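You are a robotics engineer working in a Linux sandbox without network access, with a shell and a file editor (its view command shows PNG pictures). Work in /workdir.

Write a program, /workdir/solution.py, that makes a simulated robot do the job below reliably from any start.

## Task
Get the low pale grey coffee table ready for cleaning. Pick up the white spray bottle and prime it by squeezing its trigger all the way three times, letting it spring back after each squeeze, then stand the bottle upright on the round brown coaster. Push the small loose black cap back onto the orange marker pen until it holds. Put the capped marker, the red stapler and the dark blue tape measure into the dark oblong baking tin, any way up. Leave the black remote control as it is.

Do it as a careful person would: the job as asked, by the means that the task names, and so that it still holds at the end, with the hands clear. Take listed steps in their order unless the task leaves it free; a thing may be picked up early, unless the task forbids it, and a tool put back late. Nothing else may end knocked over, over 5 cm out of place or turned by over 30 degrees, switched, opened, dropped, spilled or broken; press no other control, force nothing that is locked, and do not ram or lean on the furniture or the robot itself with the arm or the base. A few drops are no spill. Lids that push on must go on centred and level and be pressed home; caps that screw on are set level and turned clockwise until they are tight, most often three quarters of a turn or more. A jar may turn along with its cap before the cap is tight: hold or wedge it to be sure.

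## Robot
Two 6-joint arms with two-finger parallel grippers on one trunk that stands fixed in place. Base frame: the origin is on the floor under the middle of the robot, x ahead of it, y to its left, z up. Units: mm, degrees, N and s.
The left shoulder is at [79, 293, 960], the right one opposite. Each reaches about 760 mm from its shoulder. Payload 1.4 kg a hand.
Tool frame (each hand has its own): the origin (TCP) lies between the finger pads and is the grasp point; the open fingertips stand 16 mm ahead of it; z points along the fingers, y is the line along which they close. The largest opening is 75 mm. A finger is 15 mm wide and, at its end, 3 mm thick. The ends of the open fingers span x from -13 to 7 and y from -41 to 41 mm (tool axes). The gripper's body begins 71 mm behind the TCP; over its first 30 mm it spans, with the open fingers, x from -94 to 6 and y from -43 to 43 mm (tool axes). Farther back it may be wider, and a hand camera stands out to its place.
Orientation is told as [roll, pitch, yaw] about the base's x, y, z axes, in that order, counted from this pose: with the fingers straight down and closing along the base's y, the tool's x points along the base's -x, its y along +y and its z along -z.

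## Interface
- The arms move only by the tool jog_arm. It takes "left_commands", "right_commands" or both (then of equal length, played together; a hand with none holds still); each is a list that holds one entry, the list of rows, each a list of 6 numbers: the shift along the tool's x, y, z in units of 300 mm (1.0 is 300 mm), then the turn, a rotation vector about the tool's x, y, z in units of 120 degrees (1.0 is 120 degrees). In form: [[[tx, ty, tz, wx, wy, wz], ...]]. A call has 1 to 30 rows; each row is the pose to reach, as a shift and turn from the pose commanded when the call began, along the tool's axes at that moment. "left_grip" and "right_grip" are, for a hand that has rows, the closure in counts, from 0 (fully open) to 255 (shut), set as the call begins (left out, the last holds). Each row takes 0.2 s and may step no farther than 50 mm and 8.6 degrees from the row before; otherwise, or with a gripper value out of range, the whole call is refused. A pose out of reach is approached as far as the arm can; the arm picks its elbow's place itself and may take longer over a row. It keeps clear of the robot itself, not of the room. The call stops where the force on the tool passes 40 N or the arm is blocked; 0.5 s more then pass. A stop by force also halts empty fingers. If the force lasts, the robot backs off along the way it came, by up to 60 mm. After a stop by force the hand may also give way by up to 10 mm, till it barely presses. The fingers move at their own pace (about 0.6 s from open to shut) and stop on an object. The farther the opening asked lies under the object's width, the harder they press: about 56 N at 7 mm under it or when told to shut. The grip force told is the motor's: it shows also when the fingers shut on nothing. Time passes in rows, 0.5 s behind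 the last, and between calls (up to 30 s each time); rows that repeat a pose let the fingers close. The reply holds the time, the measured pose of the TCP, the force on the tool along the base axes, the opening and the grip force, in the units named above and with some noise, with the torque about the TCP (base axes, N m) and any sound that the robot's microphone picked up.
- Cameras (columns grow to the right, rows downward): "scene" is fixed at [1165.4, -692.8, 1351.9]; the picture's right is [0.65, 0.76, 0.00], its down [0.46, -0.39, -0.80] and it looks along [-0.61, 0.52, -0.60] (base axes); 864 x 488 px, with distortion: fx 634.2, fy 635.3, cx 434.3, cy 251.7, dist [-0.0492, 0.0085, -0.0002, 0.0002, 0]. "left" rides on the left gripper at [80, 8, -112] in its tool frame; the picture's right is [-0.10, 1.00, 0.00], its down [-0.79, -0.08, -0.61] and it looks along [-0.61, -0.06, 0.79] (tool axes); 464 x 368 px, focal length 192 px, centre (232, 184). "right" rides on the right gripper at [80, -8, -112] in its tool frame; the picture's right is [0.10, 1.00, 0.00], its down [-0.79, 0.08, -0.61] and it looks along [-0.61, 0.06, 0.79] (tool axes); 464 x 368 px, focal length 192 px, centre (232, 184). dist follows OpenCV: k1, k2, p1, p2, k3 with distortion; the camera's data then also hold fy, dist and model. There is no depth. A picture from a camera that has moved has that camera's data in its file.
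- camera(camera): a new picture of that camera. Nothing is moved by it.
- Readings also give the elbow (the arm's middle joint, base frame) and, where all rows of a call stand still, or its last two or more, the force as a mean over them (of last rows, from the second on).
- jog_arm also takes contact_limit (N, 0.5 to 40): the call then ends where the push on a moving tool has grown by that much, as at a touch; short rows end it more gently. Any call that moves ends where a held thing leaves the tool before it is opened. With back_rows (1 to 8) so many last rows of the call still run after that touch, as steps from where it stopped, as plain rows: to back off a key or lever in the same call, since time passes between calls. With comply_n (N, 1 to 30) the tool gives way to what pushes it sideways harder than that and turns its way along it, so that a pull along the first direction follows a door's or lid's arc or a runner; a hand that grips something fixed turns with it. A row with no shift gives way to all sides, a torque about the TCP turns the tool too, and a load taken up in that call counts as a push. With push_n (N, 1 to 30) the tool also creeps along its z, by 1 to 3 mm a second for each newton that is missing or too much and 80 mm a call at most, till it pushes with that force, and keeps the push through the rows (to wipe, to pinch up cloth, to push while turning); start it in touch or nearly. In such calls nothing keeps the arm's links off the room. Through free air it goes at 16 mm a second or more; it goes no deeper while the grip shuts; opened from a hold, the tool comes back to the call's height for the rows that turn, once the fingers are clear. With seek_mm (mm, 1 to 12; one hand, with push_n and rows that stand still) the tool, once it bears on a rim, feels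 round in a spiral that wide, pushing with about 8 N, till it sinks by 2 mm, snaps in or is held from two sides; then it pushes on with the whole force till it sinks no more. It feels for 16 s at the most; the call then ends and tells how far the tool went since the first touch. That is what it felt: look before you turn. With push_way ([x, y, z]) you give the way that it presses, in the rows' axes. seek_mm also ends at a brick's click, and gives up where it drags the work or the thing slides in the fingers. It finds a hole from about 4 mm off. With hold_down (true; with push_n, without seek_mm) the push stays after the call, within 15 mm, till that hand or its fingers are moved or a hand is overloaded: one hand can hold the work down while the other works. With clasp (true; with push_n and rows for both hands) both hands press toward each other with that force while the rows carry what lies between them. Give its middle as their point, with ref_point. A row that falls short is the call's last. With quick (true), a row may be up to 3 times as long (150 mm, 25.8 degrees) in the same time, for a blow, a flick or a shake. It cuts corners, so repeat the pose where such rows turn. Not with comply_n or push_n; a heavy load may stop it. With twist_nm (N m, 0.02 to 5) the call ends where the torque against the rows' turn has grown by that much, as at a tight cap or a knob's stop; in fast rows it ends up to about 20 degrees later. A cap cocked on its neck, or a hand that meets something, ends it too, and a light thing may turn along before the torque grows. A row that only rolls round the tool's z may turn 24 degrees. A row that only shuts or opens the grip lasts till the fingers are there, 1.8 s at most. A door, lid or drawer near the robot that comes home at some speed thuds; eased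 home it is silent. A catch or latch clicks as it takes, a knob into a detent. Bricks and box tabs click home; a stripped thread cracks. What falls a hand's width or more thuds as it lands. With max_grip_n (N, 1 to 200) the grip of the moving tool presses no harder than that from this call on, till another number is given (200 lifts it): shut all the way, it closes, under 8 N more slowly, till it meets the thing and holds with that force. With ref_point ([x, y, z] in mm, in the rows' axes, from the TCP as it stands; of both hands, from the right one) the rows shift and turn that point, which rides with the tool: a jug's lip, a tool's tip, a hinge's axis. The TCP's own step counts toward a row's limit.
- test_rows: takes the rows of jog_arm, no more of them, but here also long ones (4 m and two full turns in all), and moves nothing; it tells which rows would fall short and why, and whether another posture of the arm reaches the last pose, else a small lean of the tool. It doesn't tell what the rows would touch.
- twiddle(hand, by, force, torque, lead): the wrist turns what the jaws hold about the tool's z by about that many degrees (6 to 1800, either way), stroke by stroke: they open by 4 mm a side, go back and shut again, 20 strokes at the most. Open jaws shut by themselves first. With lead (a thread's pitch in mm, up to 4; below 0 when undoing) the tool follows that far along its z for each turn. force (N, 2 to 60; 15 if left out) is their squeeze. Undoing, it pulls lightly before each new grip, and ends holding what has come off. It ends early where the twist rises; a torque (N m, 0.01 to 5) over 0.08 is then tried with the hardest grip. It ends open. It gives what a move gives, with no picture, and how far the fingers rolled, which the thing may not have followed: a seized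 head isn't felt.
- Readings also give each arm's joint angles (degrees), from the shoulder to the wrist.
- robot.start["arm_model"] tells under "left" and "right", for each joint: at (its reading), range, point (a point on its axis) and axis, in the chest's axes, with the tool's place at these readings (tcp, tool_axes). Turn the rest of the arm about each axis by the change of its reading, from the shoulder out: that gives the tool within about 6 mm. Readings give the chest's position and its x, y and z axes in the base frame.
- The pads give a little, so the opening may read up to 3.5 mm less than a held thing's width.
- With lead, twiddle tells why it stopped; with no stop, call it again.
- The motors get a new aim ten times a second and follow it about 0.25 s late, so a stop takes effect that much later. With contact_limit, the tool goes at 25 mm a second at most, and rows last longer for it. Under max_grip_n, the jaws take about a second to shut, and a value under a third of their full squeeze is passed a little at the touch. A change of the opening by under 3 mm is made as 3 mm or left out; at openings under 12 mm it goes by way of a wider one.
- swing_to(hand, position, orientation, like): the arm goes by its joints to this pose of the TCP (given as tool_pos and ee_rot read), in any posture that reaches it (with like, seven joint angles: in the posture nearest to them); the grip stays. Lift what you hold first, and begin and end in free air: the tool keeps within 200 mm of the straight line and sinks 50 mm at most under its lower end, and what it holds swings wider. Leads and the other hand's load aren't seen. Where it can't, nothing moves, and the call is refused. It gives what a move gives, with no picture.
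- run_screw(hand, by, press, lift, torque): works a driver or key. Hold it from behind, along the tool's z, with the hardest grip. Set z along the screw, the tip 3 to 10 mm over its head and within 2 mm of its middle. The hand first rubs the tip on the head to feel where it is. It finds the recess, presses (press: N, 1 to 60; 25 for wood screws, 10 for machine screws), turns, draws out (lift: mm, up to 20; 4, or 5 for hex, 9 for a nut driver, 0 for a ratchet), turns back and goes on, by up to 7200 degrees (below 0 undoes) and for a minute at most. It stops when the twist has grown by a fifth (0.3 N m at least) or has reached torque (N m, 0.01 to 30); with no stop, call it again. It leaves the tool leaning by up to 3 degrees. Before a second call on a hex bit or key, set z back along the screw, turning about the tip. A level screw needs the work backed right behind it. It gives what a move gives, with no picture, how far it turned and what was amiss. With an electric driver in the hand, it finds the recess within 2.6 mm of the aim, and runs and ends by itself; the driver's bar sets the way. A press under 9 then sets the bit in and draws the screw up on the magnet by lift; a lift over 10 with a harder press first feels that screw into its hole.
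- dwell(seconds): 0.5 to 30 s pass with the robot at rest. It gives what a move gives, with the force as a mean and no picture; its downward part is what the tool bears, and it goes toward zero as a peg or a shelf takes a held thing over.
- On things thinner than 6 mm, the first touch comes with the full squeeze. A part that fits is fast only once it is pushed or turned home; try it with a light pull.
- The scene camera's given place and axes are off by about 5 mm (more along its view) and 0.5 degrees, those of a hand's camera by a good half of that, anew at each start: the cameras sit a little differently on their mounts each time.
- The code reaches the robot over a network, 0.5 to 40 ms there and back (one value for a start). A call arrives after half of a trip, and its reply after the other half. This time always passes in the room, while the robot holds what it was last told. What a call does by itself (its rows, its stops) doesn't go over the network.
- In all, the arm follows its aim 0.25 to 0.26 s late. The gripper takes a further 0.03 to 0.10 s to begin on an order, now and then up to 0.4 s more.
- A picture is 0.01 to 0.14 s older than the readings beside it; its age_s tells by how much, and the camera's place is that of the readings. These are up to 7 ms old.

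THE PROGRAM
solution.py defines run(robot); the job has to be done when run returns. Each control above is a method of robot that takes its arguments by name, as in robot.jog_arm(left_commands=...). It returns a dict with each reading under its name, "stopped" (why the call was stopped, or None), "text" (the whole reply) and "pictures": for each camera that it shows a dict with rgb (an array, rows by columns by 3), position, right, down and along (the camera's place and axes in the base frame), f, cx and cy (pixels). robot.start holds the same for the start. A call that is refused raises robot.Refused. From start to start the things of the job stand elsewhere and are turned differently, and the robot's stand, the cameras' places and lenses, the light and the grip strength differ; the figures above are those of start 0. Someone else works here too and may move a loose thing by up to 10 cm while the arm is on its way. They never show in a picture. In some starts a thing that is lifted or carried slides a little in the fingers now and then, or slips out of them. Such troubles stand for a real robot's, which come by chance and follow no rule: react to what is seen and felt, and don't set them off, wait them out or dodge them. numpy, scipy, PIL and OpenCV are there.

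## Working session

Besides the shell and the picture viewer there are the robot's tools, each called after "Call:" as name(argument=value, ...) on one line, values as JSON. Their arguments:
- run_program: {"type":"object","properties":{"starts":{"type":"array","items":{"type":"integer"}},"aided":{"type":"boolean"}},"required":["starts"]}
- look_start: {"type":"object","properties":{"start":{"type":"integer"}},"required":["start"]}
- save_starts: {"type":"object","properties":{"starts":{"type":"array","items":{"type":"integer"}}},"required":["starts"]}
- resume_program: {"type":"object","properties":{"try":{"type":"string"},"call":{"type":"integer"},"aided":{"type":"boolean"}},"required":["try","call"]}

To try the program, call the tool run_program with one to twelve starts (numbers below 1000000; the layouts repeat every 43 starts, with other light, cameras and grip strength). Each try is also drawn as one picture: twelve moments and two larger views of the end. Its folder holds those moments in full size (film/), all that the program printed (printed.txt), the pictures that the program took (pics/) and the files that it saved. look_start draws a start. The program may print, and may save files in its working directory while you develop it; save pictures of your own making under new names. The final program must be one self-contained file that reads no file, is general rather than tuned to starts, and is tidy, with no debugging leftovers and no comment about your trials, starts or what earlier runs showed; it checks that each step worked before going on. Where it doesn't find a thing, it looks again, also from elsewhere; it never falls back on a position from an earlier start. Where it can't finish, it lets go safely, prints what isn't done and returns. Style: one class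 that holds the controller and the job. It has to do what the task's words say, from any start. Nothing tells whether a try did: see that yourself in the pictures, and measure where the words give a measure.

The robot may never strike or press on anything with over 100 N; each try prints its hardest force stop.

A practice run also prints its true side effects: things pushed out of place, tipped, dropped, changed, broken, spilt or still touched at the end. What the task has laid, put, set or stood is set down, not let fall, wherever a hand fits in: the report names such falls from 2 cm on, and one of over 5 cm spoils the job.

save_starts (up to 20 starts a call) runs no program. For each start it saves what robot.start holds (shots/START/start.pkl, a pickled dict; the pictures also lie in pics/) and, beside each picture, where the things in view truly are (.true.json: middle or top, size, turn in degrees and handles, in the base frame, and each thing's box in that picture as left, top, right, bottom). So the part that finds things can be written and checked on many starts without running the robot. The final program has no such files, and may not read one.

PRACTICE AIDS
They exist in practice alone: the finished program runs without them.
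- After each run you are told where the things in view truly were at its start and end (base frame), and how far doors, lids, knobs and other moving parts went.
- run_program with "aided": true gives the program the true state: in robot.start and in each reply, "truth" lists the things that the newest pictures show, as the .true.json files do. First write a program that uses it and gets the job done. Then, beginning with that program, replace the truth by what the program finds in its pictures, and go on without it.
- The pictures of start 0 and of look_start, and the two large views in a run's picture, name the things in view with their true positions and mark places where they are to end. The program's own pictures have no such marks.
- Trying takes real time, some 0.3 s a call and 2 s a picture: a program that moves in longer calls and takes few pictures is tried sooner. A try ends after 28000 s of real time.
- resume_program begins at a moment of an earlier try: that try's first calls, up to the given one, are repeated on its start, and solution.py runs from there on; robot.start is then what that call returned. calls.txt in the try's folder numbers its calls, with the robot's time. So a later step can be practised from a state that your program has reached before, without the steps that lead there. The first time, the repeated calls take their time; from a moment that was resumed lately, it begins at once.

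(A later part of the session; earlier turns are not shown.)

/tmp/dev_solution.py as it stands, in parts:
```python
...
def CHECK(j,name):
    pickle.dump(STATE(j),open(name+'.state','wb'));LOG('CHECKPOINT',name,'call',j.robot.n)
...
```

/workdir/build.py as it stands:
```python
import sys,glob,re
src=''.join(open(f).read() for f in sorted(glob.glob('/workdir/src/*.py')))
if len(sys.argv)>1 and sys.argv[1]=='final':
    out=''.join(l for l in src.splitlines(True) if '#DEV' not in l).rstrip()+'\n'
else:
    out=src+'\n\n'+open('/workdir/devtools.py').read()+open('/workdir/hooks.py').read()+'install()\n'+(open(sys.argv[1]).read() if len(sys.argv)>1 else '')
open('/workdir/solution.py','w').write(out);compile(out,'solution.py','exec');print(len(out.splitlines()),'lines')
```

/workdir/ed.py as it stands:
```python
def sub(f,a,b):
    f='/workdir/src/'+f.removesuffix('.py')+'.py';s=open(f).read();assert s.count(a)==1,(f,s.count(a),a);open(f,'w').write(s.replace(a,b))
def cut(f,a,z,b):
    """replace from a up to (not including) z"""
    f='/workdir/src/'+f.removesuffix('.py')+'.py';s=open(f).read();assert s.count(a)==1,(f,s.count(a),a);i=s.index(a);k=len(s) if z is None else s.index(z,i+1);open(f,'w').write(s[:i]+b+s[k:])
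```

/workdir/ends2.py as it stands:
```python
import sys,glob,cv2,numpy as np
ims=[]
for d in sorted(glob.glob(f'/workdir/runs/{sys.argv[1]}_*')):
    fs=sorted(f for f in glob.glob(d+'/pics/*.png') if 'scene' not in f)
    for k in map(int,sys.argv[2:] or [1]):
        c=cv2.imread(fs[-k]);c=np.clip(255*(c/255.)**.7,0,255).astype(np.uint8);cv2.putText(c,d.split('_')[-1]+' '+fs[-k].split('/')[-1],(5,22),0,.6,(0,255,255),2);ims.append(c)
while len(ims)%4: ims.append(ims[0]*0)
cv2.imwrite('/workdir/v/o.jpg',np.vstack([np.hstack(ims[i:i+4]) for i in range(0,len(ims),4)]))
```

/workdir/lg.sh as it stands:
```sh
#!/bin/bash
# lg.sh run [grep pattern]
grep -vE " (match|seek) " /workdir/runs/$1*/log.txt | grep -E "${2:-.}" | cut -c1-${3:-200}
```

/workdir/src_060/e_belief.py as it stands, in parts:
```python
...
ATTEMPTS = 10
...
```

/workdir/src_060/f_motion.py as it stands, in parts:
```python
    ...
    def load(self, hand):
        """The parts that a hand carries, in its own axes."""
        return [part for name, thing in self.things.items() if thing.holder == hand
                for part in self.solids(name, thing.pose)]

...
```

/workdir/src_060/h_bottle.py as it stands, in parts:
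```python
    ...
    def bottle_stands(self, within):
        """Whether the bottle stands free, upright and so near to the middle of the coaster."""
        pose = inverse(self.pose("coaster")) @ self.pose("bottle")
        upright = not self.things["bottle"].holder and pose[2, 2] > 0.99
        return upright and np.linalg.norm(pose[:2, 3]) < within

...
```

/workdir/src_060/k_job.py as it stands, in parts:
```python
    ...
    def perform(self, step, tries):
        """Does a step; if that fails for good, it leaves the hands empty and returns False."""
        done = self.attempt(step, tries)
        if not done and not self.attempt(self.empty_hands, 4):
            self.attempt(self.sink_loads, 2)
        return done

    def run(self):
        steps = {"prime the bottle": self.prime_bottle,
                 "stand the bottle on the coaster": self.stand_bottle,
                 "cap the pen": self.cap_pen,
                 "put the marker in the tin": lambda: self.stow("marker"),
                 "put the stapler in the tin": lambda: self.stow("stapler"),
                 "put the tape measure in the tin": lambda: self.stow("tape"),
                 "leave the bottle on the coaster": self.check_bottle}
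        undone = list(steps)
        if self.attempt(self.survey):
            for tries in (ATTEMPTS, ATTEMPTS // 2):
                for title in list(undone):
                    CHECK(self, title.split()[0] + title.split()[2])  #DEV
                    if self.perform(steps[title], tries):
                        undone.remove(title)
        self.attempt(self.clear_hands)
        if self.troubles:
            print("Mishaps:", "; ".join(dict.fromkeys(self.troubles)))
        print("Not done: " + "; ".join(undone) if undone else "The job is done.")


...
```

Call:
run_program(starts=[907,908,911,866,900,21,919,920,921,922,923,924])

```text
start 907: the program ran to its end; ended at 448 s after 408 calls; force stops 0; side effects: none; picture: runs/061_start907/film.png
truly, at the start (base frame, mm): spray bottle middle [699.0, 135.0, 587.0], turned 83.0 degrees; spray bottle trigger middle [694.0, 98.0, 677.0], turned to -0.0 degrees (shut 0.0, open 20.0); coaster middle [635.0, -84.0, 455.0], turned 158.0 degrees; marker pen middle [437.0, -85.0, 459.0], turned 108.0 degrees; loaf tin middle [418.0, 147.0, 487.0], turned -174.0 degrees; stapler middle [474.0, -182.0, 468.0], turned -165.0 degrees; tape measure middle [394.0, 288.0, 485.0], turned 132.0 degrees; stapler arm middle [473.0, -182.0, 493.0], turned to -0.0 degrees (shut 0.0, open 9.0); coffee table middle [505.0, 216.0, 225.0], turned 0.0 degrees; marker cap middle [320.0, -34.0, 467.0], turned 0.0 degrees
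truly, at the end (base frame, mm): spray bottle middle [632.0, -84.0, 593.0], turned 21.0 degrees; spray bottle trigger middle [598.0, -97.0, 683.0], turned to -0.0 degrees (shut 0.0, open 20.0); coaster middle [635.0, -84.0, 455.0], turned 158.0 degrees; marker pen middle [458.0, 130.0, 463.0], turned 96.0 degrees; loaf tin middle [418.0, 147.0, 487.0], turned -173.0 degrees; stapler middle [444.0, 166.0, 472.0], turned -177.0 degrees; tape measure middle [347.0, 133.0, 489.0], turned 96.0 degrees
truly, parts that move: spray bottle trigger turns from 0 (shut) to 20 (open) degrees: -0 at the start, -0 to 20 on the way, -0 at the end; stapler arm turns from 0 (shut) to 9 (open) degrees: -0 at the start, -0 to -0 on the way, -0 at the end
Mishaps: the pen sits badly in the fingers
The job is done.

start 908: the program ran to its end; ended at 399 s after 372 calls; force stops 0; side effects: none; picture: runs/061_start908/film.png
truly, at the start (base frame, mm): spray bottle middle [520.0, -4.0, 587.0], turned -70.0 degrees; spray bottle trigger middle [508.0, 31.0, 677.0], turned to -0.0 degrees (shut 0.0, open 20.0); coaster middle [511.0, -157.0, 455.0], turned -49.0 degrees; marker pen middle [348.0, -151.0, 459.0], turned 107.0 degrees; loaf tin middle [318.0, 40.0, 487.0], turned -91.0 degrees; stapler middle [279.0, -274.0, 468.0], turned 96.0 degrees; tape measure middle [325.0, 207.0, 485.0], turned 161.0 degrees; stapler arm middle [279.0, -273.0, 493.0], turned to -0.0 degrees (shut 0.0, open 9.0); coffee table middle [416.0, 150.0, 225.0], turned 0.0 degrees; marker cap middle [231.0, -100.0, 467.0], turned 0.0 degrees; remote control middle [606.0, -300.0, 461.0], turned 60.0 degrees
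truly, at the end (base frame, mm): spray bottle middle [515.0, -160.0, 593.0], turned -55.0 degrees; spray bottle trigger middle [494.0, -130.0, 683.0], turned to -0.0 degrees (shut 0.0, open 20.0); coaster middle [511.0, -157.0, 455.0], turned -49.0 degrees; marker pen middle [298.0, 7.0, 463.0], turned 179.0 degrees; loaf tin middle [320.0, 41.0, 487.0], turned -90.0 degrees; stapler middle [329.0, 14.0, 472.0], turned 90.0 degrees; tape measure middle [323.0, 113.0, 489.0], turned 179.0 degrees
truly, parts that move: spray bottle trigger turns from 0 (shut) to 20 (open) degrees: -0 at the start, -0 to 20 on the way, -0 at the end; stapler arm turns from 0 (shut) to 9 (open) degrees: -0 at the start, -0 to -0 on the way, -0 at the end
Mishaps: the stapler was not where it had been
The job is done.

start 911: the program ran to its end; ended at 335 s after 282 calls; force stops 0; side effects: none; picture: runs/061_start911/film.png
truly, at the start (base frame, mm): spray bottle middle [653.0, 146.0, 587.0], turned -34.0 degrees; spray bottle trigger middle [623.0, 167.0, 677.0], turned to -0.0 degrees (shut 0.0, open 20.0); coaster middle [654.0, -38.0, 455.0], turned 98.0 degrees; marker pen middle [387.0, -76.0, 459.0], turned 108.0 degrees; loaf tin middle [352.0, 84.0, 487.0], turned -179.0 degrees; stapler middle [350.0, -280.0, 468.0], turned -76.0 degrees; tape measure middle [435.0, 299.0, 485.0], turned -13.0 degrees; stapler arm middle [350.0, -281.0, 493.0], turned to -0.0 degrees (shut 0.0, open 9.0); marker cap middle [270.0, -25.0, 467.0], turned 0.0 degrees; coffee table middle [455.0, 225.0, 225.0], turned 0.0 degrees; remote control middle [645.0, -225.0, 461.0], turned 60.0 degrees
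truly, at the end (base frame, mm): spray bottle middle [652.0, -37.0, 593.0], turned -30.0 degrees; spray bottle trigger middle [620.0, -19.0, 683.0], turned to -0.0 degrees (shut 0.0, open 20.0); coaster middle [654.0, -38.0, 455.0], turned 97.0 degrees; marker pen middle [324.0, 101.0, 463.0], turned -88.0 degrees; loaf tin middle [352.0, 84.0, 487.0], turned -179.0 degrees; stapler middle [329.0, 66.0, 472.0], turned 1.0 degrees; tape measure middle [430.0, 77.0, 489.0], turned -88.0 degrees
truly, parts that move: spray bottle trigger turns from 0 (shut) to 20 (open) degrees: -0 at the start, -0 to 20 on the way, -0 at the end; stapler arm turns from 0 (shut) to 9 (open) degrees: -0 at the start, -0 to -0 on the way, -0 at the end
The job is done.

start 866: the program ran to its end; ended at 413 s after 364 calls; force stops 0; side effects: none; picture: runs/061_start866/film.png
truly, at the start (base frame, mm): spray bottle middle [685.0, 166.0, 587.0], turned 59.0 degrees; spray bottle trigger middle [666.0, 135.0, 677.0], turned to -0.0 degrees (shut 0.0, open 20.0); coaster middle [622.0, -32.0, 455.0], turned -72.0 degrees; marker pen middle [437.0, -57.0, 459.0], turned 107.0 degrees; loaf tin middle [421.0, 215.0, 487.0], turned 161.0 degrees; stapler middle [275.0, -228.0, 468.0], turned 70.0 degrees; tape measure middle [345.0, 390.0, 485.0], turned 12.0 degrees; coffee table middle [505.0, 244.0, 225.0], turned 0.0 degrees; stapler arm middle [275.0, -227.0, 493.0], turned to -0.0 degrees (shut 0.0, open 9.0); marker cap middle [320.0, -6.0, 467.0], turned 0.0 degrees
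truly, at the end (base frame, mm): spray bottle middle [621.0, -32.0, 593.0], turned -4.0 degrees; spray bottle trigger middle [585.0, -29.0, 683.0], turned to -0.0 degrees (shut 0.0, open 20.0); coaster middle [622.0, -32.0, 455.0], turned -73.0 degrees; marker pen middle [405.0, 237.0, 463.0], turned 71.0 degrees; loaf tin middle [422.0, 215.0, 487.0], turned 162.0 degrees; stapler middle [399.0, 207.0, 472.0], turned -19.0 degrees; tape measure middle [500.0, 184.0, 489.0], turned -109.0 degrees; stapler arm middle [400.0, 207.0, 497.0], turned to -0.0 degrees (shut 0.0, open 9.0)
truly, parts that move: spray bottle trigger turns from 0 (shut) to 20 (open) degrees: -0 at the start, -0 to 20 on the way, -0 at the end; stapler arm turns from 0 (shut) to 9 (open) degrees: -0 at the start, -0 to -0 on the way, -0 at the end
The job is done.

start 900: the program ran to its end; ended at 330 s after 283 calls; force stops 0; side effects: none; picture: runs/061_start900/film.png
truly, at the start (base frame, mm): spray bottle middle [592.0, 131.0, 587.0], turned 64.0 degrees; spray bottle trigger middle [576.0, 98.0, 677.0], turned to -0.0 degrees (shut 0.0, open 20.0); coaster middle [554.0, -10.0, 455.0], turned 103.0 degrees; marker pen middle [437.0, -171.0, 459.0], turned 107.0 degrees; loaf tin middle [309.0, 27.0, 487.0], turned 174.0 degrees; stapler middle [269.0, -288.0, 468.0], turned 2.0 degrees; tape measure middle [460.0, 221.0, 485.0], turned -81.0 degrees; marker cap middle [320.0, -120.0, 467.0], turned 0.0 degrees; stapler arm middle [270.0, -288.0, 493.0], turned to -0.0 degrees (shut 0.0, open 9.0)
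truly, at the end (base frame, mm): spray bottle middle [557.0, -4.0, 593.0], turned -1.0 degrees; spray bottle trigger middle [520.0, -4.0, 683.0], turned to -0.0 degrees (shut 0.0, open 20.0); coaster middle [554.0, -10.0, 455.0], turned 103.0 degrees; marker pen middle [279.0, 16.0, 463.0], turned 84.0 degrees; loaf tin middle [310.0, 27.0, 487.0], turned 174.0 degrees; stapler middle [290.0, 46.0, 472.0], turned -4.0 degrees; tape measure middle [389.0, 13.0, 489.0], turned -95.0 degrees
truly, parts that move: spray bottle trigger turns from 0 (shut) to 20 (open) degrees: -0 at the start, -0 to 20 on the way, -0 at the end; stapler arm turns from 0 (shut) to 9 (open) degrees: -0 at the start, -0 to -0 on the way, -0 at the end
The job is done.

start 21: the program ran to its end; ended at 417 s after 356 calls; force stops 0; side effects: none; picture: runs/061_start21/film.png
truly, at the start (base frame, mm): spray bottle middle [633.0, 164.0, 587.0], turned -15.0 degrees; spray bottle trigger middle [597.0, 173.0, 677.0], turned to -0.0 degrees (shut 0.0, open 20.0); coaster middle [662.0, -29.0, 455.0], turned 73.0 degrees; marker pen middle [417.0, -51.0, 459.0], turned 107.0 degrees; loaf tin middle [360.0, 120.0, 487.0], turned 0.0 degrees; stapler middle [391.0, -271.0, 468.0], turned -42.0 degrees; tape measure middle [276.0, 321.0, 485.0], turned 96.0 degrees; coffee table middle [485.0, 250.0, 225.0], turned 0.0 degrees; stapler arm middle [392.0, -272.0, 493.0], turned to -0.0 degrees (shut 0.0, open 9.0); marker cap middle [300.0, 0.0, 467.0], turned 0.0 degrees; remote control middle [675.0, -200.0, 461.0], turned 60.0 degrees
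truly, at the end (base frame, mm): spray bottle middle [666.0, -32.0, 593.0], turned -28.0 degrees; spray bottle trigger middle [634.0, -15.0, 683.0], turned to -0.0 degrees (shut 0.0, open 20.0); coaster middle [662.0, -29.0, 455.0], turned 73.0 degrees; marker pen middle [350.0, 199.0, 463.0], turned -91.0 degrees; loaf tin middle [376.0, 178.0, 487.0], turned 0.0 degrees; stapler middle [352.0, 163.0, 472.0], turned 0.0 degrees; tape measure middle [457.0, 176.0, 489.0], turned 90.0 degrees
truly, parts that move: spray bottle trigger turns from 0 (shut) to 20 (open) degrees: -0 at the start, -0 to 20 on the way, -0 at the end; stapler arm turns from 0 (shut) to 9 (open) degrees: -0 at the start, -0 to -0 on the way, -0 at the end
The job is done.

start 919: the program ran to its end; ended at 321 s after 284 calls; force stops 0; side effects: none; picture: runs/061_start919/film.png
truly, at the start (base frame, mm): spray bottle middle [588.0, 238.0, 587.0], turned 73.0 degrees; spray bottle trigger middle [578.0, 203.0, 677.0], turned to -0.0 degrees (shut 0.0, open 20.0); coaster middle [599.0, -46.0, 455.0], turned -69.0 degrees; marker pen middle [437.0, -66.0, 459.0], turned 107.0 degrees; loaf tin middle [380.0, 105.0, 487.0], turned 0.0 degrees; stapler middle [387.0, -278.0, 468.0], turned 134.0 degrees; tape measure middle [359.0, 243.0, 485.0], turned -84.0 degrees; marker cap middle [320.0, -15.0, 467.0], turned 0.0 degrees; stapler arm middle [386.0, -277.0, 493.0], turned to -0.0 degrees (shut 0.0, open 9.0)
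truly, at the end (base frame, mm): spray bottle middle [602.0, -48.0, 593.0], turned -52.0 degrees; spray bottle trigger middle [580.0, -20.0, 683.0], turned to -0.0 degrees (shut 0.0, open 20.0); coaster middle [599.0, -46.0, 455.0], turned -69.0 degrees; marker pen middle [351.0, 130.0, 463.0], turned 93.0 degrees; loaf tin middle [380.0, 105.0, 487.0], turned 0.0 degrees; stapler middle [359.0, 87.0, 472.0], turned -179.0 degrees; tape measure middle [460.0, 100.0, 489.0], turned -90.0 degrees
truly, parts that move: spray bottle trigger turns from 0 (shut) to 20 (open) degrees: -0 at the start, -0 to 20 on the way, -0 at the end; stapler arm turns from 0 (shut) to 9 (open) degrees: -0 at the start, -0 to -0 on the way, -0 at the end
The job is done.

start 920: the program ran to its end; ended at 394 s after 360 calls; force stops 0; side effects: none; picture: runs/061_start920/film.png
truly, at the start (base frame, mm): spray bottle middle [653.0, 64.0, 587.0], turned -174.0 degrees; spray bottle trigger middle [690.0, 68.0, 677.0], turned to -0.0 degrees (shut 0.0, open 20.0); coaster middle [729.0, -156.0, 455.0], turned -101.0 degrees; marker pen middle [538.0, -151.0, 459.0], turned 107.0 degrees; loaf tin middle [429.0, 8.0, 487.0], turned -180.0 degrees; stapler middle [562.0, -287.0, 468.0], turned -176.0 degrees; tape measure middle [377.0, 124.0, 485.0], turned 164.0 degrees; coffee table middle [606.0, 150.0, 225.0], turned 0.0 degrees; stapler arm middle [561.0, -287.0, 493.0], turned to -0.0 degrees (shut 0.0, open 9.0); marker cap middle [421.0, -100.0, 467.0], turned 0.0 degrees
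truly, at the end (base frame, mm): spray bottle middle [732.0, -153.0, 593.0], turned 167.0 degrees; spray bottle trigger middle [768.0, -161.0, 683.0], turned to -0.0 degrees (shut 0.0, open 20.0); coaster middle [729.0, -156.0, 455.0], turned -101.0 degrees; loaf tin middle [429.0, 8.0, 487.0], turned -180.0 degrees; stapler middle [455.0, -8.0, 472.0], turned -179.0 degrees; tape measure middle [347.0, -1.0, 489.0], turned 89.0 degrees
truly, parts that move: spray bottle trigger turns from 0 (shut) to 20 (open) degrees: -0 at the start, -0 to 20 on the way, -0 at the end; stapler arm turns from 0 (shut) to 9 (open) degrees: -0 at the start, -0 to -0 on the way, -0 at the end
Mishaps: the pen doesn't show in front of the cap
The job is done.

start 921: the program ran to its end; ended at 434 s after 391 calls; force stops 0; side effects: none; picture: runs/061_start921/film.png
truly, at the start (base frame, mm): spray bottle middle [631.0, 178.0, 587.0], turned 25.0 degrees; spray bottle trigger middle [597.0, 163.0, 677.0], turned to -0.0 degrees (shut 0.0, open 20.0); coaster middle [653.0, -64.0, 455.0], turned 9.0 degrees; marker pen middle [487.0, -46.0, 459.0], turned 107.0 degrees; loaf tin middle [469.0, 231.0, 487.0], turned 92.0 degrees; stapler middle [335.0, -158.0, 468.0], turned -3.0 degrees; tape measure middle [350.0, 311.0, 485.0], turned -41.0 degrees; stapler arm middle [336.0, -158.0, 493.0], turned to -0.0 degrees (shut 0.0, open 9.0); marker cap middle [370.0, 5.0, 467.0], turned 0.0 degrees; coffee table middle [555.0, 255.0, 225.0], turned 0.0 degrees
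truly, at the end (base frame, mm): spray bottle middle [657.0, -66.0, 593.0], turned -38.0 degrees; spray bottle trigger middle [628.0, -44.0, 683.0], turned to -0.0 degrees (shut 0.0, open 20.0); coaster middle [653.0, -64.0, 455.0], turned 9.0 degrees; loaf tin middle [469.0, 231.0, 487.0], turned 91.0 degrees; stapler middle [459.0, 209.0, 472.0], turned -89.0 degrees; tape measure middle [478.0, 307.0, 489.0], turned 2.0 degrees; stapler arm middle [459.0, 208.0, 497.0], turned to -0.0 degrees (shut 0.0, open 9.0)
truly, parts that move: spray bottle trigger turns from 0 (shut) to 20 (open) degrees: -0 at the start, -0 to 20 on the way, -0 at the end; stapler arm turns from 0 (shut) to 9 (open) degrees: -0 at the start, -0 to -0 on the way, -0 at the end
The job is done.

start 922: the program ran to its end; ended at 329 s after 285 calls; force stops 0; side effects: none; picture: runs/061_start922/film.png
truly, at the start (base frame, mm): spray bottle middle [564.0, 148.0, 587.0], turned -141.0 degrees; spray bottle trigger middle [593.0, 170.0, 677.0], turned to -0.0 degrees (shut 0.0, open 20.0); coaster middle [629.0, -45.0, 455.0], turned 54.0 degrees; marker pen middle [437.0, -99.0, 459.0], turned 107.0 degrees; loaf tin middle [329.0, 80.0, 487.0], turned -167.0 degrees; stapler middle [323.0, -326.0, 468.0], turned -110.0 degrees; tape measure middle [311.0, 232.0, 485.0], turned -44.0 degrees; stapler arm middle [323.0, -327.0, 493.0], turned to -0.0 degrees (shut 0.0, open 9.0); coffee table middle [505.0, 202.0, 225.0], turned 0.0 degrees; marker cap middle [320.0, -48.0, 467.0], turned 0.0 degrees
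truly, at the end (base frame, mm): spray bottle middle [630.0, -47.0, 593.0], turned 161.0 degrees; spray bottle trigger middle [664.0, -59.0, 683.0], turned to -0.0 degrees (shut 0.0, open 20.0); coaster middle [629.0, -45.0, 455.0], turned 54.0 degrees; marker pen middle [298.0, 89.0, 463.0], turned 103.0 degrees; loaf tin middle [329.0, 79.0, 487.0], turned -167.0 degrees; stapler middle [309.0, 62.0, 472.0], turned -167.0 degrees; tape measure middle [404.0, 97.0, 489.0], turned -76.0 degrees
truly, parts that move: spray bottle trigger turns from 0 (shut) to 20 (open) degrees: -0 at the start, -0 to 20 on the way, -0 at the end; stapler arm turns from 0 (shut) to 9 (open) degrees: -0 at the start, -0 to -0 on the way, -0 at the end
The job is done.

start 923: the program ran to its end; ended at 407 s after 361 calls; force stops 0; side effects: none; picture: runs/061_start923/film.png
truly, at the start (base frame, mm): spray bottle middle [662.0, -115.0, 587.0], turned 42.0 degrees; spray bottle trigger middle [635.0, -139.0, 677.0], turned to -0.0 degrees (shut 0.0, open 20.0); coaster middle [673.0, -264.0, 455.0], turned 158.0 degrees; marker pen middle [437.0, -324.0, 459.0], turned 107.0 degrees; loaf tin middle [376.0, -161.0, 487.0], turned 168.0 degrees; stapler middle [281.0, -441.0, 468.0], turned 124.0 degrees; tape measure middle [430.0, -38.0, 485.0], turned 172.0 degrees; stapler arm middle [280.0, -440.0, 493.0], turned to -0.0 degrees (shut 0.0, open 9.0); marker cap middle [320.0, -273.0, 467.0], turned 0.0 degrees
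truly, at the end (base frame, mm): spray bottle middle [674.0, -259.0, 593.0], turned 1.0 degrees; spray bottle trigger middle [638.0, -260.0, 683.0], turned to -0.0 degrees (shut 0.0, open 20.0); coaster middle [673.0, -264.0, 455.0], turned 158.0 degrees; marker pen middle [502.0, -200.0, 463.0], turned 78.0 degrees; loaf tin middle [462.0, -206.0, 487.0], turned 168.0 degrees; stapler middle [483.0, -226.0, 472.0], turned 169.0 degrees; tape measure middle [389.0, -194.0, 489.0], turned -101.0 degrees; stapler arm middle [482.0, -226.0, 497.0], turned to -0.0 degrees (shut 0.0, open 9.0)
truly, parts that move: spray bottle trigger turns from 0 (shut) to 20 (open) degrees: -0 at the start, -0 to 20 on the way, -0 at the end; stapler arm turns from 0 (shut) to 9 (open) degrees: -0 at the start, -0 to 0.1 on the way, -0 at the end
The job is done.

start 924: the program ran to its end; ended at 337 s after 295 calls; force stops 0; side effects: none; picture: runs/061_start924/film.png
truly, at the start (base frame, mm): spray bottle middle [633.0, 164.0, 587.0], turned -15.0 degrees; spray bottle trigger middle [597.0, 173.0, 677.0], turned to -0.0 degrees (shut 0.0, open 20.0); coaster middle [662.0, -29.0, 455.0], turned 73.0 degrees; marker pen middle [417.0, -51.0, 459.0], turned 107.0 degrees; loaf tin middle [360.0, 120.0, 487.0], turned 0.0 degrees; stapler middle [391.0, -271.0, 468.0], turned -42.0 degrees; tape measure middle [276.0, 321.0, 485.0], turned 96.0 degrees; stapler arm middle [392.0, -272.0, 493.0], turned to -0.0 degrees (shut 0.0, open 9.0); coffee table middle [485.0, 250.0, 225.0], turned 0.0 degrees; marker cap middle [300.0, 0.0, 467.0], turned 0.0 degrees
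truly, at the end (base frame, mm): spray bottle middle [660.0, -29.0, 593.0], turned -25.0 degrees; spray bottle trigger middle [626.0, -13.0, 683.0], turned to -0.0 degrees (shut 0.0, open 20.0); coaster middle [662.0, -29.0, 455.0], turned 73.0 degrees; marker pen middle [329.0, 134.0, 463.0], turned 93.0 degrees; loaf tin middle [360.0, 120.0, 487.0], turned 0.0 degrees; stapler middle [333.0, 101.0, 472.0], turned -1.0 degrees; tape measure middle [440.0, 116.0, 489.0], turned -90.0 degrees
truly, parts that move: spray bottle trigger turns from 0 (shut) to 20 (open) degrees: -0 at the start, -0 to 20 on the way, -0 at the end; stapler arm turns from 0 (shut) to 9 (open) degrees: -0 at the start, -0 to -0 on the way, -0 at the end
The job is done.
```

```bash
cd /workdir && python ends2.py 061 1 && for s in 907 908 911 866 900 21 919 920 921 922 923 924; do echo "$s: $(./lg.sh 061_start$s 'outcome|TROUBLE|BUG' 90 | sed 's/\[(.*//' | tr -s ' ' | tr '\n' ';')"; done
```

```text
907:  35.6 outcome 64 8; 218.3 TROUBLE the pen sits badly in the fingers ;
908:  35.7 outcome 61 8; 145.7 TROUBLE the stapler was not where it had been ;
911:  35.9 outcome 50 7; 35.9 outcome 60 8;
866:  36.0 outcome 59 8;
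900:  36.4 outcome 61 8;
21:  37.0 outcome 57 8;
919:  35.6 outcome 64 8;
920:  34.3 outcome 55 7; 34.3 outcome 60 8; 243.0 TROUBLE the pen doesn't show in front of the cap ;
921:  35.2 outcome 64 8;
922:  34.9 outcome 59 8;
923:  33.9 outcome 55 8; 33.9 outcome 55 8; 33.9 outcome 47 8; 33.9 outcome 55 8; 33.9 outcome 50 8;
924:  36.2 outcome 59 8;
```

View /workdir/v/o.jpg

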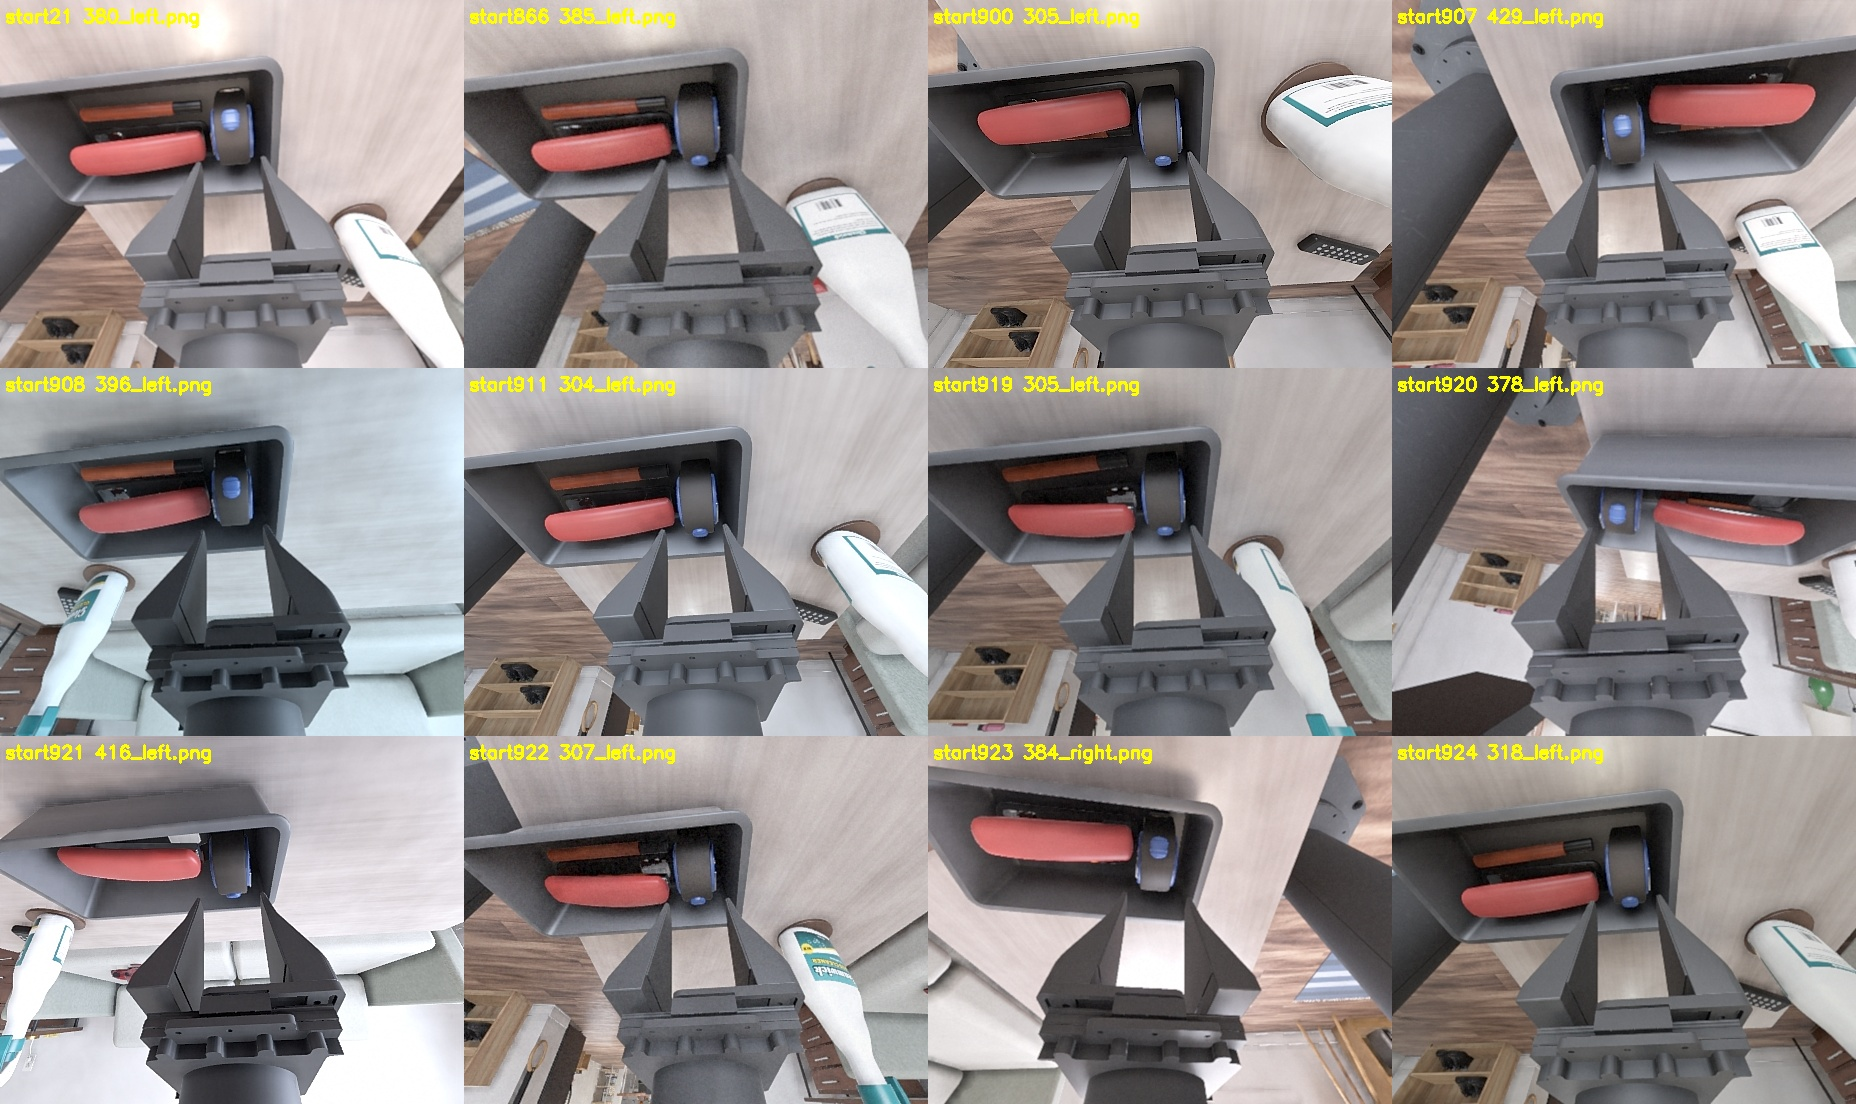

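```bash
cd /workdir && cat > ends3.py <<'E'
import sys,glob,cv2,numpy as np,json
# the hand picture taken after the marker was laid: the last one before the stapler step (dev builds)
ims=[]
for d in sorted(glob.glob(f'/workdir/runs/{sys.argv[1]}_*')):
    if len(sys.argv)>2 and d.split('start')[-1] not in sys.argv[2:]: continue
    L=[l.split() for l in open(d+'/log.txt')];i=[k for k,l in enumerate(L) if 'putstapler' in l][0]
    n=[int(l[2]) for l in L[:i] if l[1:2]==['PIC']][-1]
    import pickle
    raw=pickle.load(open(d+'/ov/%03d.pkl'%n,'rb'))[2];c=cv2.imdecode(raw['rgb'],1)[...,::-1].copy()
    c=np.clip(255*(c/255.)**.6,0,255).astype(np.uint8)[:260];cv2.putText(c,d.split('_')[-1],(5,22),0,.6,(0,255,255),2);ims.append(c)
while len(ims)%3: ims.append(ims[0]*0)
cv2.imwrite('/workdir/v/o.jpg',np.vstack([np.hstack(ims[i:i+3]) for i in range(0,len(ims),3)]))
E
python ends3.py 061 900 907 920 921 923; cat src/i_cap*
```

```text
    # The pen: one hand holds its butt, the other the cap, and they meet in the air.

    def raker(self):
        """A function that finds the best stroke for the pen to draw the cap nearer
        with: the cost, the pen's first pose, and the way that it goes."""
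        cap, obstacles = self.pose("cap"), self.obstacles("pen", "cap", *SIDE)
        taker, strokes = self.taker("cap", self.rest("cap"), any_grip, "pen"), []

        def ending(there):
            """A place where the cap can be taken is best; one that is nearer will do."""
            gain, room = farness(cap) - farness(there), gap(self.solids("cap", there), obstacles)
            if gain < 8 or room < 15:
                return np.inf
            cost = min(taker(there, 10)[0], 12 if room > 35 else np.inf)
            return cost + 3 * ramp(gain, 55, 8) + self.outlying(there[None, :2, 3])[0] / 60

        for yaw, side in itertools.product(range(0, 360, 10), (1, -1)):
            frame = shift(*cap[:2, 3], TABLE) @ turn(Z, yaw)
            way = side * frame[:3, 1]
            cost, run = min((ending(shift(*run * way) @ cap), run) for run in range(30, 121, 22))
            if cost < np.inf:
                start = shift(*-(RAKE_GAP + THICKNESS) * way) @ frame
                strokes += [(cost, start @ pose, (RAKE_GAP + run) * way) for pose in RAKES]
        if not strokes:
            raise RuntimeError("no way to get hold of the cap")
        costs, starts, ways = map(np.array, zip(*strokes))

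        def best(hand, grip, most):
            def judge(start, way):
                load = self.solids("pen", inverse(grip.pose))
                return sum(self.crowding(hand, shift(*share * way) @ start @ grip.pose,
                                         grip.width, obstacles, load, 45) for share in (0, 0.5, 1))

            totals = costs + self.reach(hand, starts @ grip.pose)
            options = itertools.compress(zip(totals, starts, ways), totals < np.inf)
            return cheapest(options, judge, 3 * most, most // 5 + 1)

        return best

    def rake_cap(self):
        """Draws a cap that is beyond the fingers' reach nearer, by one stroke with the pen."""
        raker, planned = self.raker(), self.pose("cap")
        if not any(raker(hand, grip, 5)[0] < np.inf
                   for hand in SIDE for grip in grips("pen", 0) if grip.cost < 1):
            raise RuntimeError("no way to get hold of the cap")
        hand = self.fetch("pen", lambda *way: raker(*way)[0])
        cost, start, way = raker(hand, self.hold(hand), 60)
        LOG('rake', hand, round(cost,2), cost < np.inf and (to_twist(start), way, self.readings_for(hand, start @ self.hold(hand).pose)))  #DEV
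        if cost == np.inf:
            self.put_aside(hand)
            raise RuntimeError("the pen sits badly in the fingers")

        def tool(offset):
            offset = offset + (self.pose("cap") - planned)[:3, 3]
            return shift(*offset) @ start @ self.hold(hand).pose

        self.make_way(OTHER[hand], self.solve(hand, tool(0 * Z)))
        self.move(hand, tool(45 * Z))
        self.check_load(hand)
        self.loosen("cap")
        self.confirm(hand, "cap")
        self.glide(hand, tool(15 * Z), 8, 3)
        self.line(hand, tool(0 * Z), 5)
        self.things["cap"].handled = True
        self.line(hand, tool(way), 6)
        pose = shift(*way - RAKE_GAP * unit(way)) @ self.pose("cap")
        self.register("cap", pose, on_table("cap", pose, 12, 6))
        self.glide(hand, shift(*45 * Z - 12 * unit(way)) @ self.tool(hand), 8)
        if "cap" not in self.look(hand):
            self.look("scene")
        self.put_aside(hand)
        self.locate("cap")

    def fetch_pen_and_cap(self):
        """Gets the two into different hands; returns the pen's hand and the cap's."""
        def by(name, wanted):
            def purpose(hand, grip, _):
                """The cap must not hide the nib from its hand's camera. The pen's
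                nib had best point to the camera's side, and stand well out."""
                sideways, _, forward, place = grip.pose[2]
                if hand != wanted:
                    return np.inf
                if name == "cap":
                    hiding = abs(0.58 * sideways - 0.81 * forward)
                    deep = np.linalg.norm(grip.pose[:2, 3]) < 5.5
                    return 0.6 * ramp(hiding, 0.5, 0.85) if deep and hiding < 0.88 else np.inf
                if sideways > 0:
                    out = 45 * forward - place
                    stands_out = out > 8 and place < -5 and forward > -0.55
                    return 1.5 * ramp(out, 35, 8) if stands_out else np.inf
                return 1.5 if place < -32 and forward > -0.1 else np.inf

            return purpose

        def cost(name, hand):
            holder = self.things[name].holder
            if holder:
                return min(by(name, hand)(holder, self.hold(holder), 0), 25)
            return min(self.best_take(name, by(name, hand))[0], 15 if name == "cap" else 10)

        self.locate("pen", "cap")
        if not any(arm.held for arm in self.arms.values()):
            self.ready("cap", any_grip)
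        hand = min(SIDE, key=lambda hand: (
            cost("pen", hand) + cost("cap", OTHER[hand]) + 3 * self.arms[hand].pen_tries))
        self.arms[hand].pen_tries += 1
        purposes = {"pen": by("pen", hand), "cap": by("cap", OTHER[hand])}
        for name, purpose in purposes.items():
            if not self.serves(name, purpose):
                self.ready(name, purpose)
        for name, purpose in purposes.items():
            self.fetch(name, purpose)
        if not self.serves("pen", purposes["pen"]):
            raise RuntimeError("the pen sits badly in the fingers")
        return hand, OTHER[hand]

    def blindness(self, postures, obstacles):
        """How badly (0 to 1) the scene camera would show the cap's mouth at given joint
        readings: it should look across the view of the cap's hand, with nothing in line."""
        hand, eye = self.things["cap"].holder, self.eye("scene")[:3, 3]
        tool = self.links(hand, postures[hand])[6]
        mouth = tool @ self.things["cap"].pose @ shift(z=-15.5)
        ray = solid(None, *(eye + way * (mouth[:3, 3] - eye) + np.r_[np.eye(3), [-np.ones(3)]] / 9
                            for way in (0.5, 1.4)))
        arms = [part for hand, joints in postures.items()
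                for part in arm_shape(self.links(hand, joints), 14)]
        sideways = unit(np.cross(mouth[:3, 2], mouth[:3, 3] - eye))
        across = np.linalg.norm(np.cross(sideways, tool[:3, 1]))
        return max(ramp(gap([ray], arms + obstacles, 6), 6, 0), ramp(across, 0.7, 0.2))

    def plan_mating(self, hand, other):
        """The joint readings of both arms with the cap home, where they can press it hard."""
        frames = np.tile(np.eye(4), (9000, 1, 1))
        frames[:, :3, :3] = Rotation.random(len(frames), self.random).as_matrix()
        frames[:, :3, 3] = self.random.uniform([270, -200, 580], [540, 200, 820], (len(frames), 3))
        spins, obstacles = turn(Z, range(0, 360, 15)), self.obstacles(*SIDE)

        def postures(hand, middle, sign):
            """For each frame of the cap's mouth: a cost; joints there, drawn back, their give."""
            where, tools = np.repeat(frames, len(spins), axis=0), spins @ self.hold(hand).pose
            joints, drawn = (
                self.readings_for(hand, (frames[:, None] @ shift(z=z) @ tools).reshape(-1, 4, 4))
                for z in (middle, middle + 60 * (sign < 0)))
            give = yielding(link_poses(hand, joints), where[:, :3, 3], sign * where[:, :3, 2])
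            costs = (sum(strain(hand, near) for near in (joints, drawn, joints + MOST_PUSH * give))
                     + self.distrust(hand, joints)
                     + 0.3 * RAD * (give**2 * STIFFNESS).sum(axis=1) + (joints[:, 4] / 70) ** 4)
            costs = np.where(np.isfinite(costs), costs, np.inf).reshape(len(frames), -1)
            picks = costs.argmin(axis=1) + len(spins) * np.arange(len(frames))
            return costs.min(axis=1), np.stack([joints, drawn, give], axis=1)[picks]

        def judge(*sides):
            sides = dict(zip((hand, other), sides))
            if any(self.room(hand, joints, 14, obstacles, self.load(hand)) < 30
                   for hand, side in sides.items() for joints in side[:2]):
                return np.inf
            halfway = {hand: (side[0] + side[1]) / 2 for hand, side in sides.items()}
            cost = 1.5 * self.blindness(halfway, obstacles)
            for force in range(0, MOST_PUSH + 1, 2):
                aims = {hand: side[0] + force * side[2] for hand, side in sides.items()}
                if self.leeway(aims) < 8:
                    return np.inf if force < 18 else cost + (MOST_PUSH + 2 - force) / 3
            return cost

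        pen_costs, pen_sides = postures(hand, -MOUTH, 1)
        cap_costs, cap_sides = postures(other, 15.5, -1)
        costs = pen_costs + cap_costs + self.outlying(frames[:, :2, 3]) / 40 + frames[:, 2, 3] / 300
        cost, pen_side, cap_side = cheapest(zip(costs, pen_sides, cap_sides), judge, 1500, 80)
        LOG('mating plan', round(cost,2), pen_side is not None and (self.blindness({hand: pen_side[0], other: (cap_side[0]+cap_side[1])/2}, obstacles), pen_side[0], cap_side[0]))  #DEV
        if cost == np.inf:
            LOG('NOPATH', self.hold(hand).pose[2].round(2), self.hold(other).pose[2].round(2), np.isfinite(costs).sum())  #DEV
            self.empty_hands()
            raise RuntimeError("no place to cap the pen")
        return pen_side[0], cap_side[0]

    def home(self):
        """Where the cap's mouth is to go, as the cap's hand last saw the pen."""
        return self.pose("pen") @ self.tip @ shift(z=MOUTH)

    def seating(self):
        """How far the cap's mouth is to the side of its home on the pen, and short of it."""
        x, y, z = carry(inverse(self.home()) @ self.pose("cap"), -15.5 * Z)
        return np.hypot(x, y), z

    def in_line(self, short, tool):
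        """The pose nearest to a given one at which the cap's tool holds it in line with the pen."""
        home, held = self.home(), self.things["cap"].pose
        spin = heading((inverse(home) @ tool @ held)[:2, 0])
        return home @ shift(z=15.5 + short) @ turn(Z, spin) @ inverse(held)

    def draw_cap_back(self, short):
        """Takes the cap along the pen's axis till its mouth is so far short of home."""
        hand, way = self.things["cap"].holder, (short - self.seating()[1]) * self.pose("pen")[:3, 2]
        self.line(hand, shift(*way) @ self.tool(hand), 5)

    def sight_tip(self, camera):
        """Looks along the cap at the pen's tip, trusting little else on where that is sideways."""
        view = self.picture(camera)
        seen = "pen" in self.study(view)
        _, eye, clear = self.sight(view, "pen")
        fit = fit_shape(view, PEN_TIP, inverse(eye) @ self.pose("pen"),
                        np.diag([3, 3, 0, 4, 4, 1.5]) ** 2, clear, "pen")
        LOG('tip', fit and (round(fit.quality,2), round(fit.shown,2), round(fit.surprise,1), fit.twist.round(1)))  #DEV
        self.tip = from_twist(fit.twist) if is_sound(fit) else np.eye(4)
        SHOW(self, view)  #DEV
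        return seen or is_sound(fit)

    def face_off(self, hand, other):
        """Brings pen and cap to where they are to meet, still well apart."""
        pen_joints, cap_joints = self.plan_mating(hand, other)
        self.tip = np.eye(4)
        self.make_way(other, pen_joints, 130)
        self.move(hand, pen_joints)
        self.check_load(hand)
        self.move(other, self.in_line(60, self.links(other, cap_joints)[6]))
        self.check_load(other)

    def line_up(self, hand, other):
        """Brings the cap's mouth just in front of the nib."""
        misses = 0
        for short in (36, 26, 25, 24, 24, 24, 24):
            self.loosen("pen")
            self.loosen("cap")
            for camera in ("scene", hand):
                self.look(camera)
            seen = self.sight_tip(other)
            aside, away = self.seating()
            LOG('line up', seen, round(aside,1), round(away,1))  #DEV
            misses += not seen
            if misses > 2:
                raise self.mishap(other, "the pen doesn't show in front of the cap")
            if seen and aside < 1.6 and away < 28:
                break
            self.line(other, self.in_line(short if seen else 40, self.tool(other)), 5)

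    def presser(self, hand, other):
        """A function that presses cap and pen together with some forces in turn, and
        leans the cap by some angles meanwhile (both in the pen's axes).

        It commands the joints as far beyond home as they give under each force.
        """
        home, tool = self.home(), self.in_line(0, self.tool(other))
        rim, rest, sag = home @ shift(z=9), self.aim(hand), self.arms[other].sag
        gives = {arm: np.array([yielding(self.links(arm), home[:3, 3], sign * way)
                                for way in home[:3, :3].T])
                 for arm, sign in ((hand, 1), (other, -1))}

        def bear(forces, leans=(0 * Z,)):
            tools = np.array([rim @ from_twist(np.r_[lean, 0 * Z]) @ inverse(rim) @ tool
                              for lean in leans])
            leaning = self.readings_for(other, tools)
            leaning[np.isnan(leaning).any(axis=1)] = self.joints(other)
            rests = {hand: rest, other: leaning + sag}
            return self.send({arm: tool_at(arm, rests[arm] + forces @ gives[arm]) for arm in rests})

        return bear

    def feel_in(self, bear):
        """Leans the cap and draws its rim across the pen's nose, one way after
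        another, till it slips over; returns whether it did."""
        stopped, rows = bear(np.outer(np.linspace(0, 1.5, 4), Z)), range(1, 21)
        side = np.interp(rows, [0, 4, 6, 12, 16, 19], [0, -2, -2, 2, 2, 0])
        lean = np.interp(rows, [0, 5, 12, 17], [0, 6, 6, 0])
        push = np.interp(rows, [0, 2, 12, 17], [1, 0, 0.3, 2.5])
        for stroke in range(7):
            if stroke:
                way = turn(Z, 137 * stroke)[:3, 0]
                stopped = bear(np.outer(side, way) + np.outer(push, Z),
                               np.outer(lean, np.cross(Z, way)))
            aside, away = self.seating()
            LOG('seat', stroke, np.round(self.seating(),1))  #DEV
            if stopped or aside > 9 or away > 21:
                break
            if away <= ENTERED + stroke / 2:
                return aside < 7
        return False

    def press_home(self, hand, other):
        """Slides the cap over the nib and presses ever harder, rocking it so that it doesn't jam.

        Returns whether it snapped on and then stands a light pull.
        """
        sag = self.arms[other].sag
        for short in (19, 13, 6):
            self.line(other, self.in_line(short, self.tool(other)), 3)
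            self.arms[other].sag = sag
            LOG('slide', np.round(self.seating(),1))  #DEV
        bear, push, self.heard = self.presser(hand, other), FIRST_PUSH, ""
        entered = self.feel_in(bear)
        while entered and push < MOST_PUSH and "snap" not in self.heard:
            aside, away = self.seating()
            if aside > 9 + push / 10 or away < -7 - push / 2:
                break  # The cap has slipped past the pen's nose.
            rocking = ramp(push, 3, 9) * np.interp(range(10), [-1, 1, 7, 9], [0, 3.5, 3.5, 0])
            leans = rocking[:, None] * turn(Z, 45 * np.arange(10) + 40 * push)[:, :3, 0]
            try:
                if bear(np.outer(push + np.minimum(range(1, 11), 3), Z), leans):
                    return "snap" in self.heard
            except RuntimeError as trouble:
                self.troubles.append(str(trouble))
                break
            push += 3
            LOG('push', push, np.round(self.seating(),1))  #DEV
        bear(np.outer(np.linspace(push, 0, push // 2 + 2), Z))
        if "snap" not in self.heard:
            return False
        slack = self.seating()[1]
        bear(np.outer([-1, -2, -3, -3], Z))
        LOG('pull', round(slack,1), np.round(self.seating(),1))  #DEV
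        holds = self.seating()[1] < slack + 8
        bear(np.outer([-2, -1, 0], Z))
        return holds

    def cap_pen(self):
        if "marker" in self.things:
            return
        hand, other = self.fetch_pen_and_cap()
        self.face_off(hand, other)
        CHECK(self, 'faced')  #DEV
        for miss in (0, 4, -4, 0):
            self.line_up(hand, other)
            # Pictures tell least along the view of the cap's hand, so a retry aims off that way.
            unsure = np.cross(Z, (inverse(self.home()) @ self.tool(other))[:3, 1])
            self.tip = self.tip @ shift(*miss * unsure)
            if self.press_home(hand, other):
                break
            self.draw_cap_back(36)
        else:
            mishap = self.mishap(other, "the cap doesn't hold")
            if self.arms[other].rest:
                # Pictures don't show which end of a fallen cap is open.
                self.things["cap"].pose = self.things["cap"].pose @ turn(X, 180)
            elif self.troubles.count(str(mishap)) % 2:
                self.empty_hands()
            raise mishap
        self.register("marker", self.things["pen"].pose, np.zeros((6, 6)), hand)
        del self.things["pen"], self.things["cap"]
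        self.arms[hand].held, self.arms[other].held = "marker", None
        self.set_grip(other, 36)
        self.glide(other, self.tool(other) @ shift(z=-50), 10)
        self.loosen("marker")
        self.look(other)
```

View /workdir/v/o.jpg

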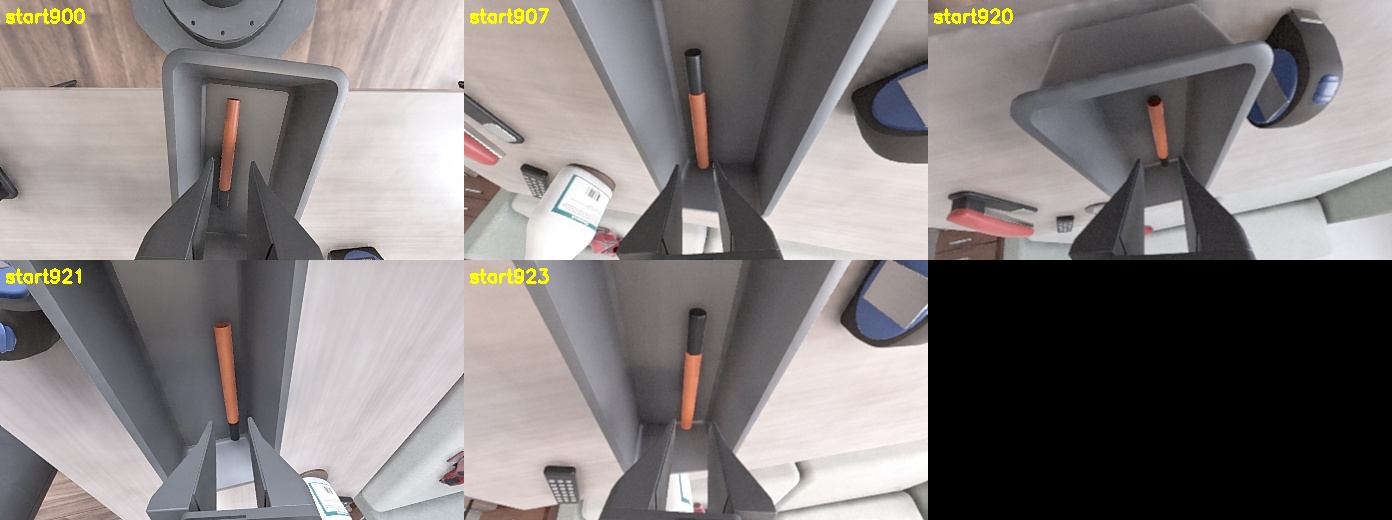

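```bash
cd /workdir && python - <<'E'
from ed import *
sub('k_job','''            for tries in (ATTEMPTS, ATTEMPTS // 2):
                for title in list(undone):
                    CHECK(self, title.split()[0] + title.split()[2])  #DEV
                    if self.perform(steps[title], tries):
                        undone.remove(title)
''','''            # A second round makes up for failed steps; those still done return at once.
            for tries in (ATTEMPTS, ATTEMPTS // 2):
                undone = []
                for title, step in steps.items():
                    CHECK(self, title.split()[0] + title.split()[2] + '2' * (tries < ATTEMPTS))  #DEV
                    if not self.perform(step, tries):
                        undone.append(title)
                if not undone:
                    break
''')
sub('i_cap','''        if "marker" in self.things:
            return
''','''        if "marker" in self.things or "marker" in self.packed:
            return
''')
E
cat > t_job4.py <<'E'
import t_job
from t_job import *
def pre(j,r):
    old=j.prime_bottle;n=[0]
    def p():
        n[0]+=1
        if n[0]<=10: raise RuntimeError('forced')
        old()
    j.prime_bottle=p
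    ch=j.clear_hands
    def c(): ch();print('held',[a.held for a in j.arms.values()],j.squeezes,j.bottle_stands(14),file=sys.stderr)
    j.clear_hands=c
t_job.PRE=pre
if __name__=='__main__':
    os.chdir('/tmp');seed=int(sys.argv[1]);ns=list(map(int,sys.argv[2:])) or range(30)
    with multiprocessing.Pool(2) as p:
        for s in p.imap(one,[(n,seed) for n in ns]): print(s,flush=True)
E
OMP_NUM_THREADS=1 OPENBLAS_NUM_THREADS=1 timeout 300 python t_job4.py 24 0 5 && python build.py && rm -rf src_062 && cp -r src src_062
```

```text
 0  38s botL penR capL staR tapL botL  ['forced@p'] 
 5  40s botL penR penL capR staR tapL botL  ['forced@p'] 
2655 linesheld [None, None] 0 True
held [None, None] 0 True
held [None, None] 3 True
held [None, None] 3 True
held [None, None] 3 True
held [None, None] 3 True
```

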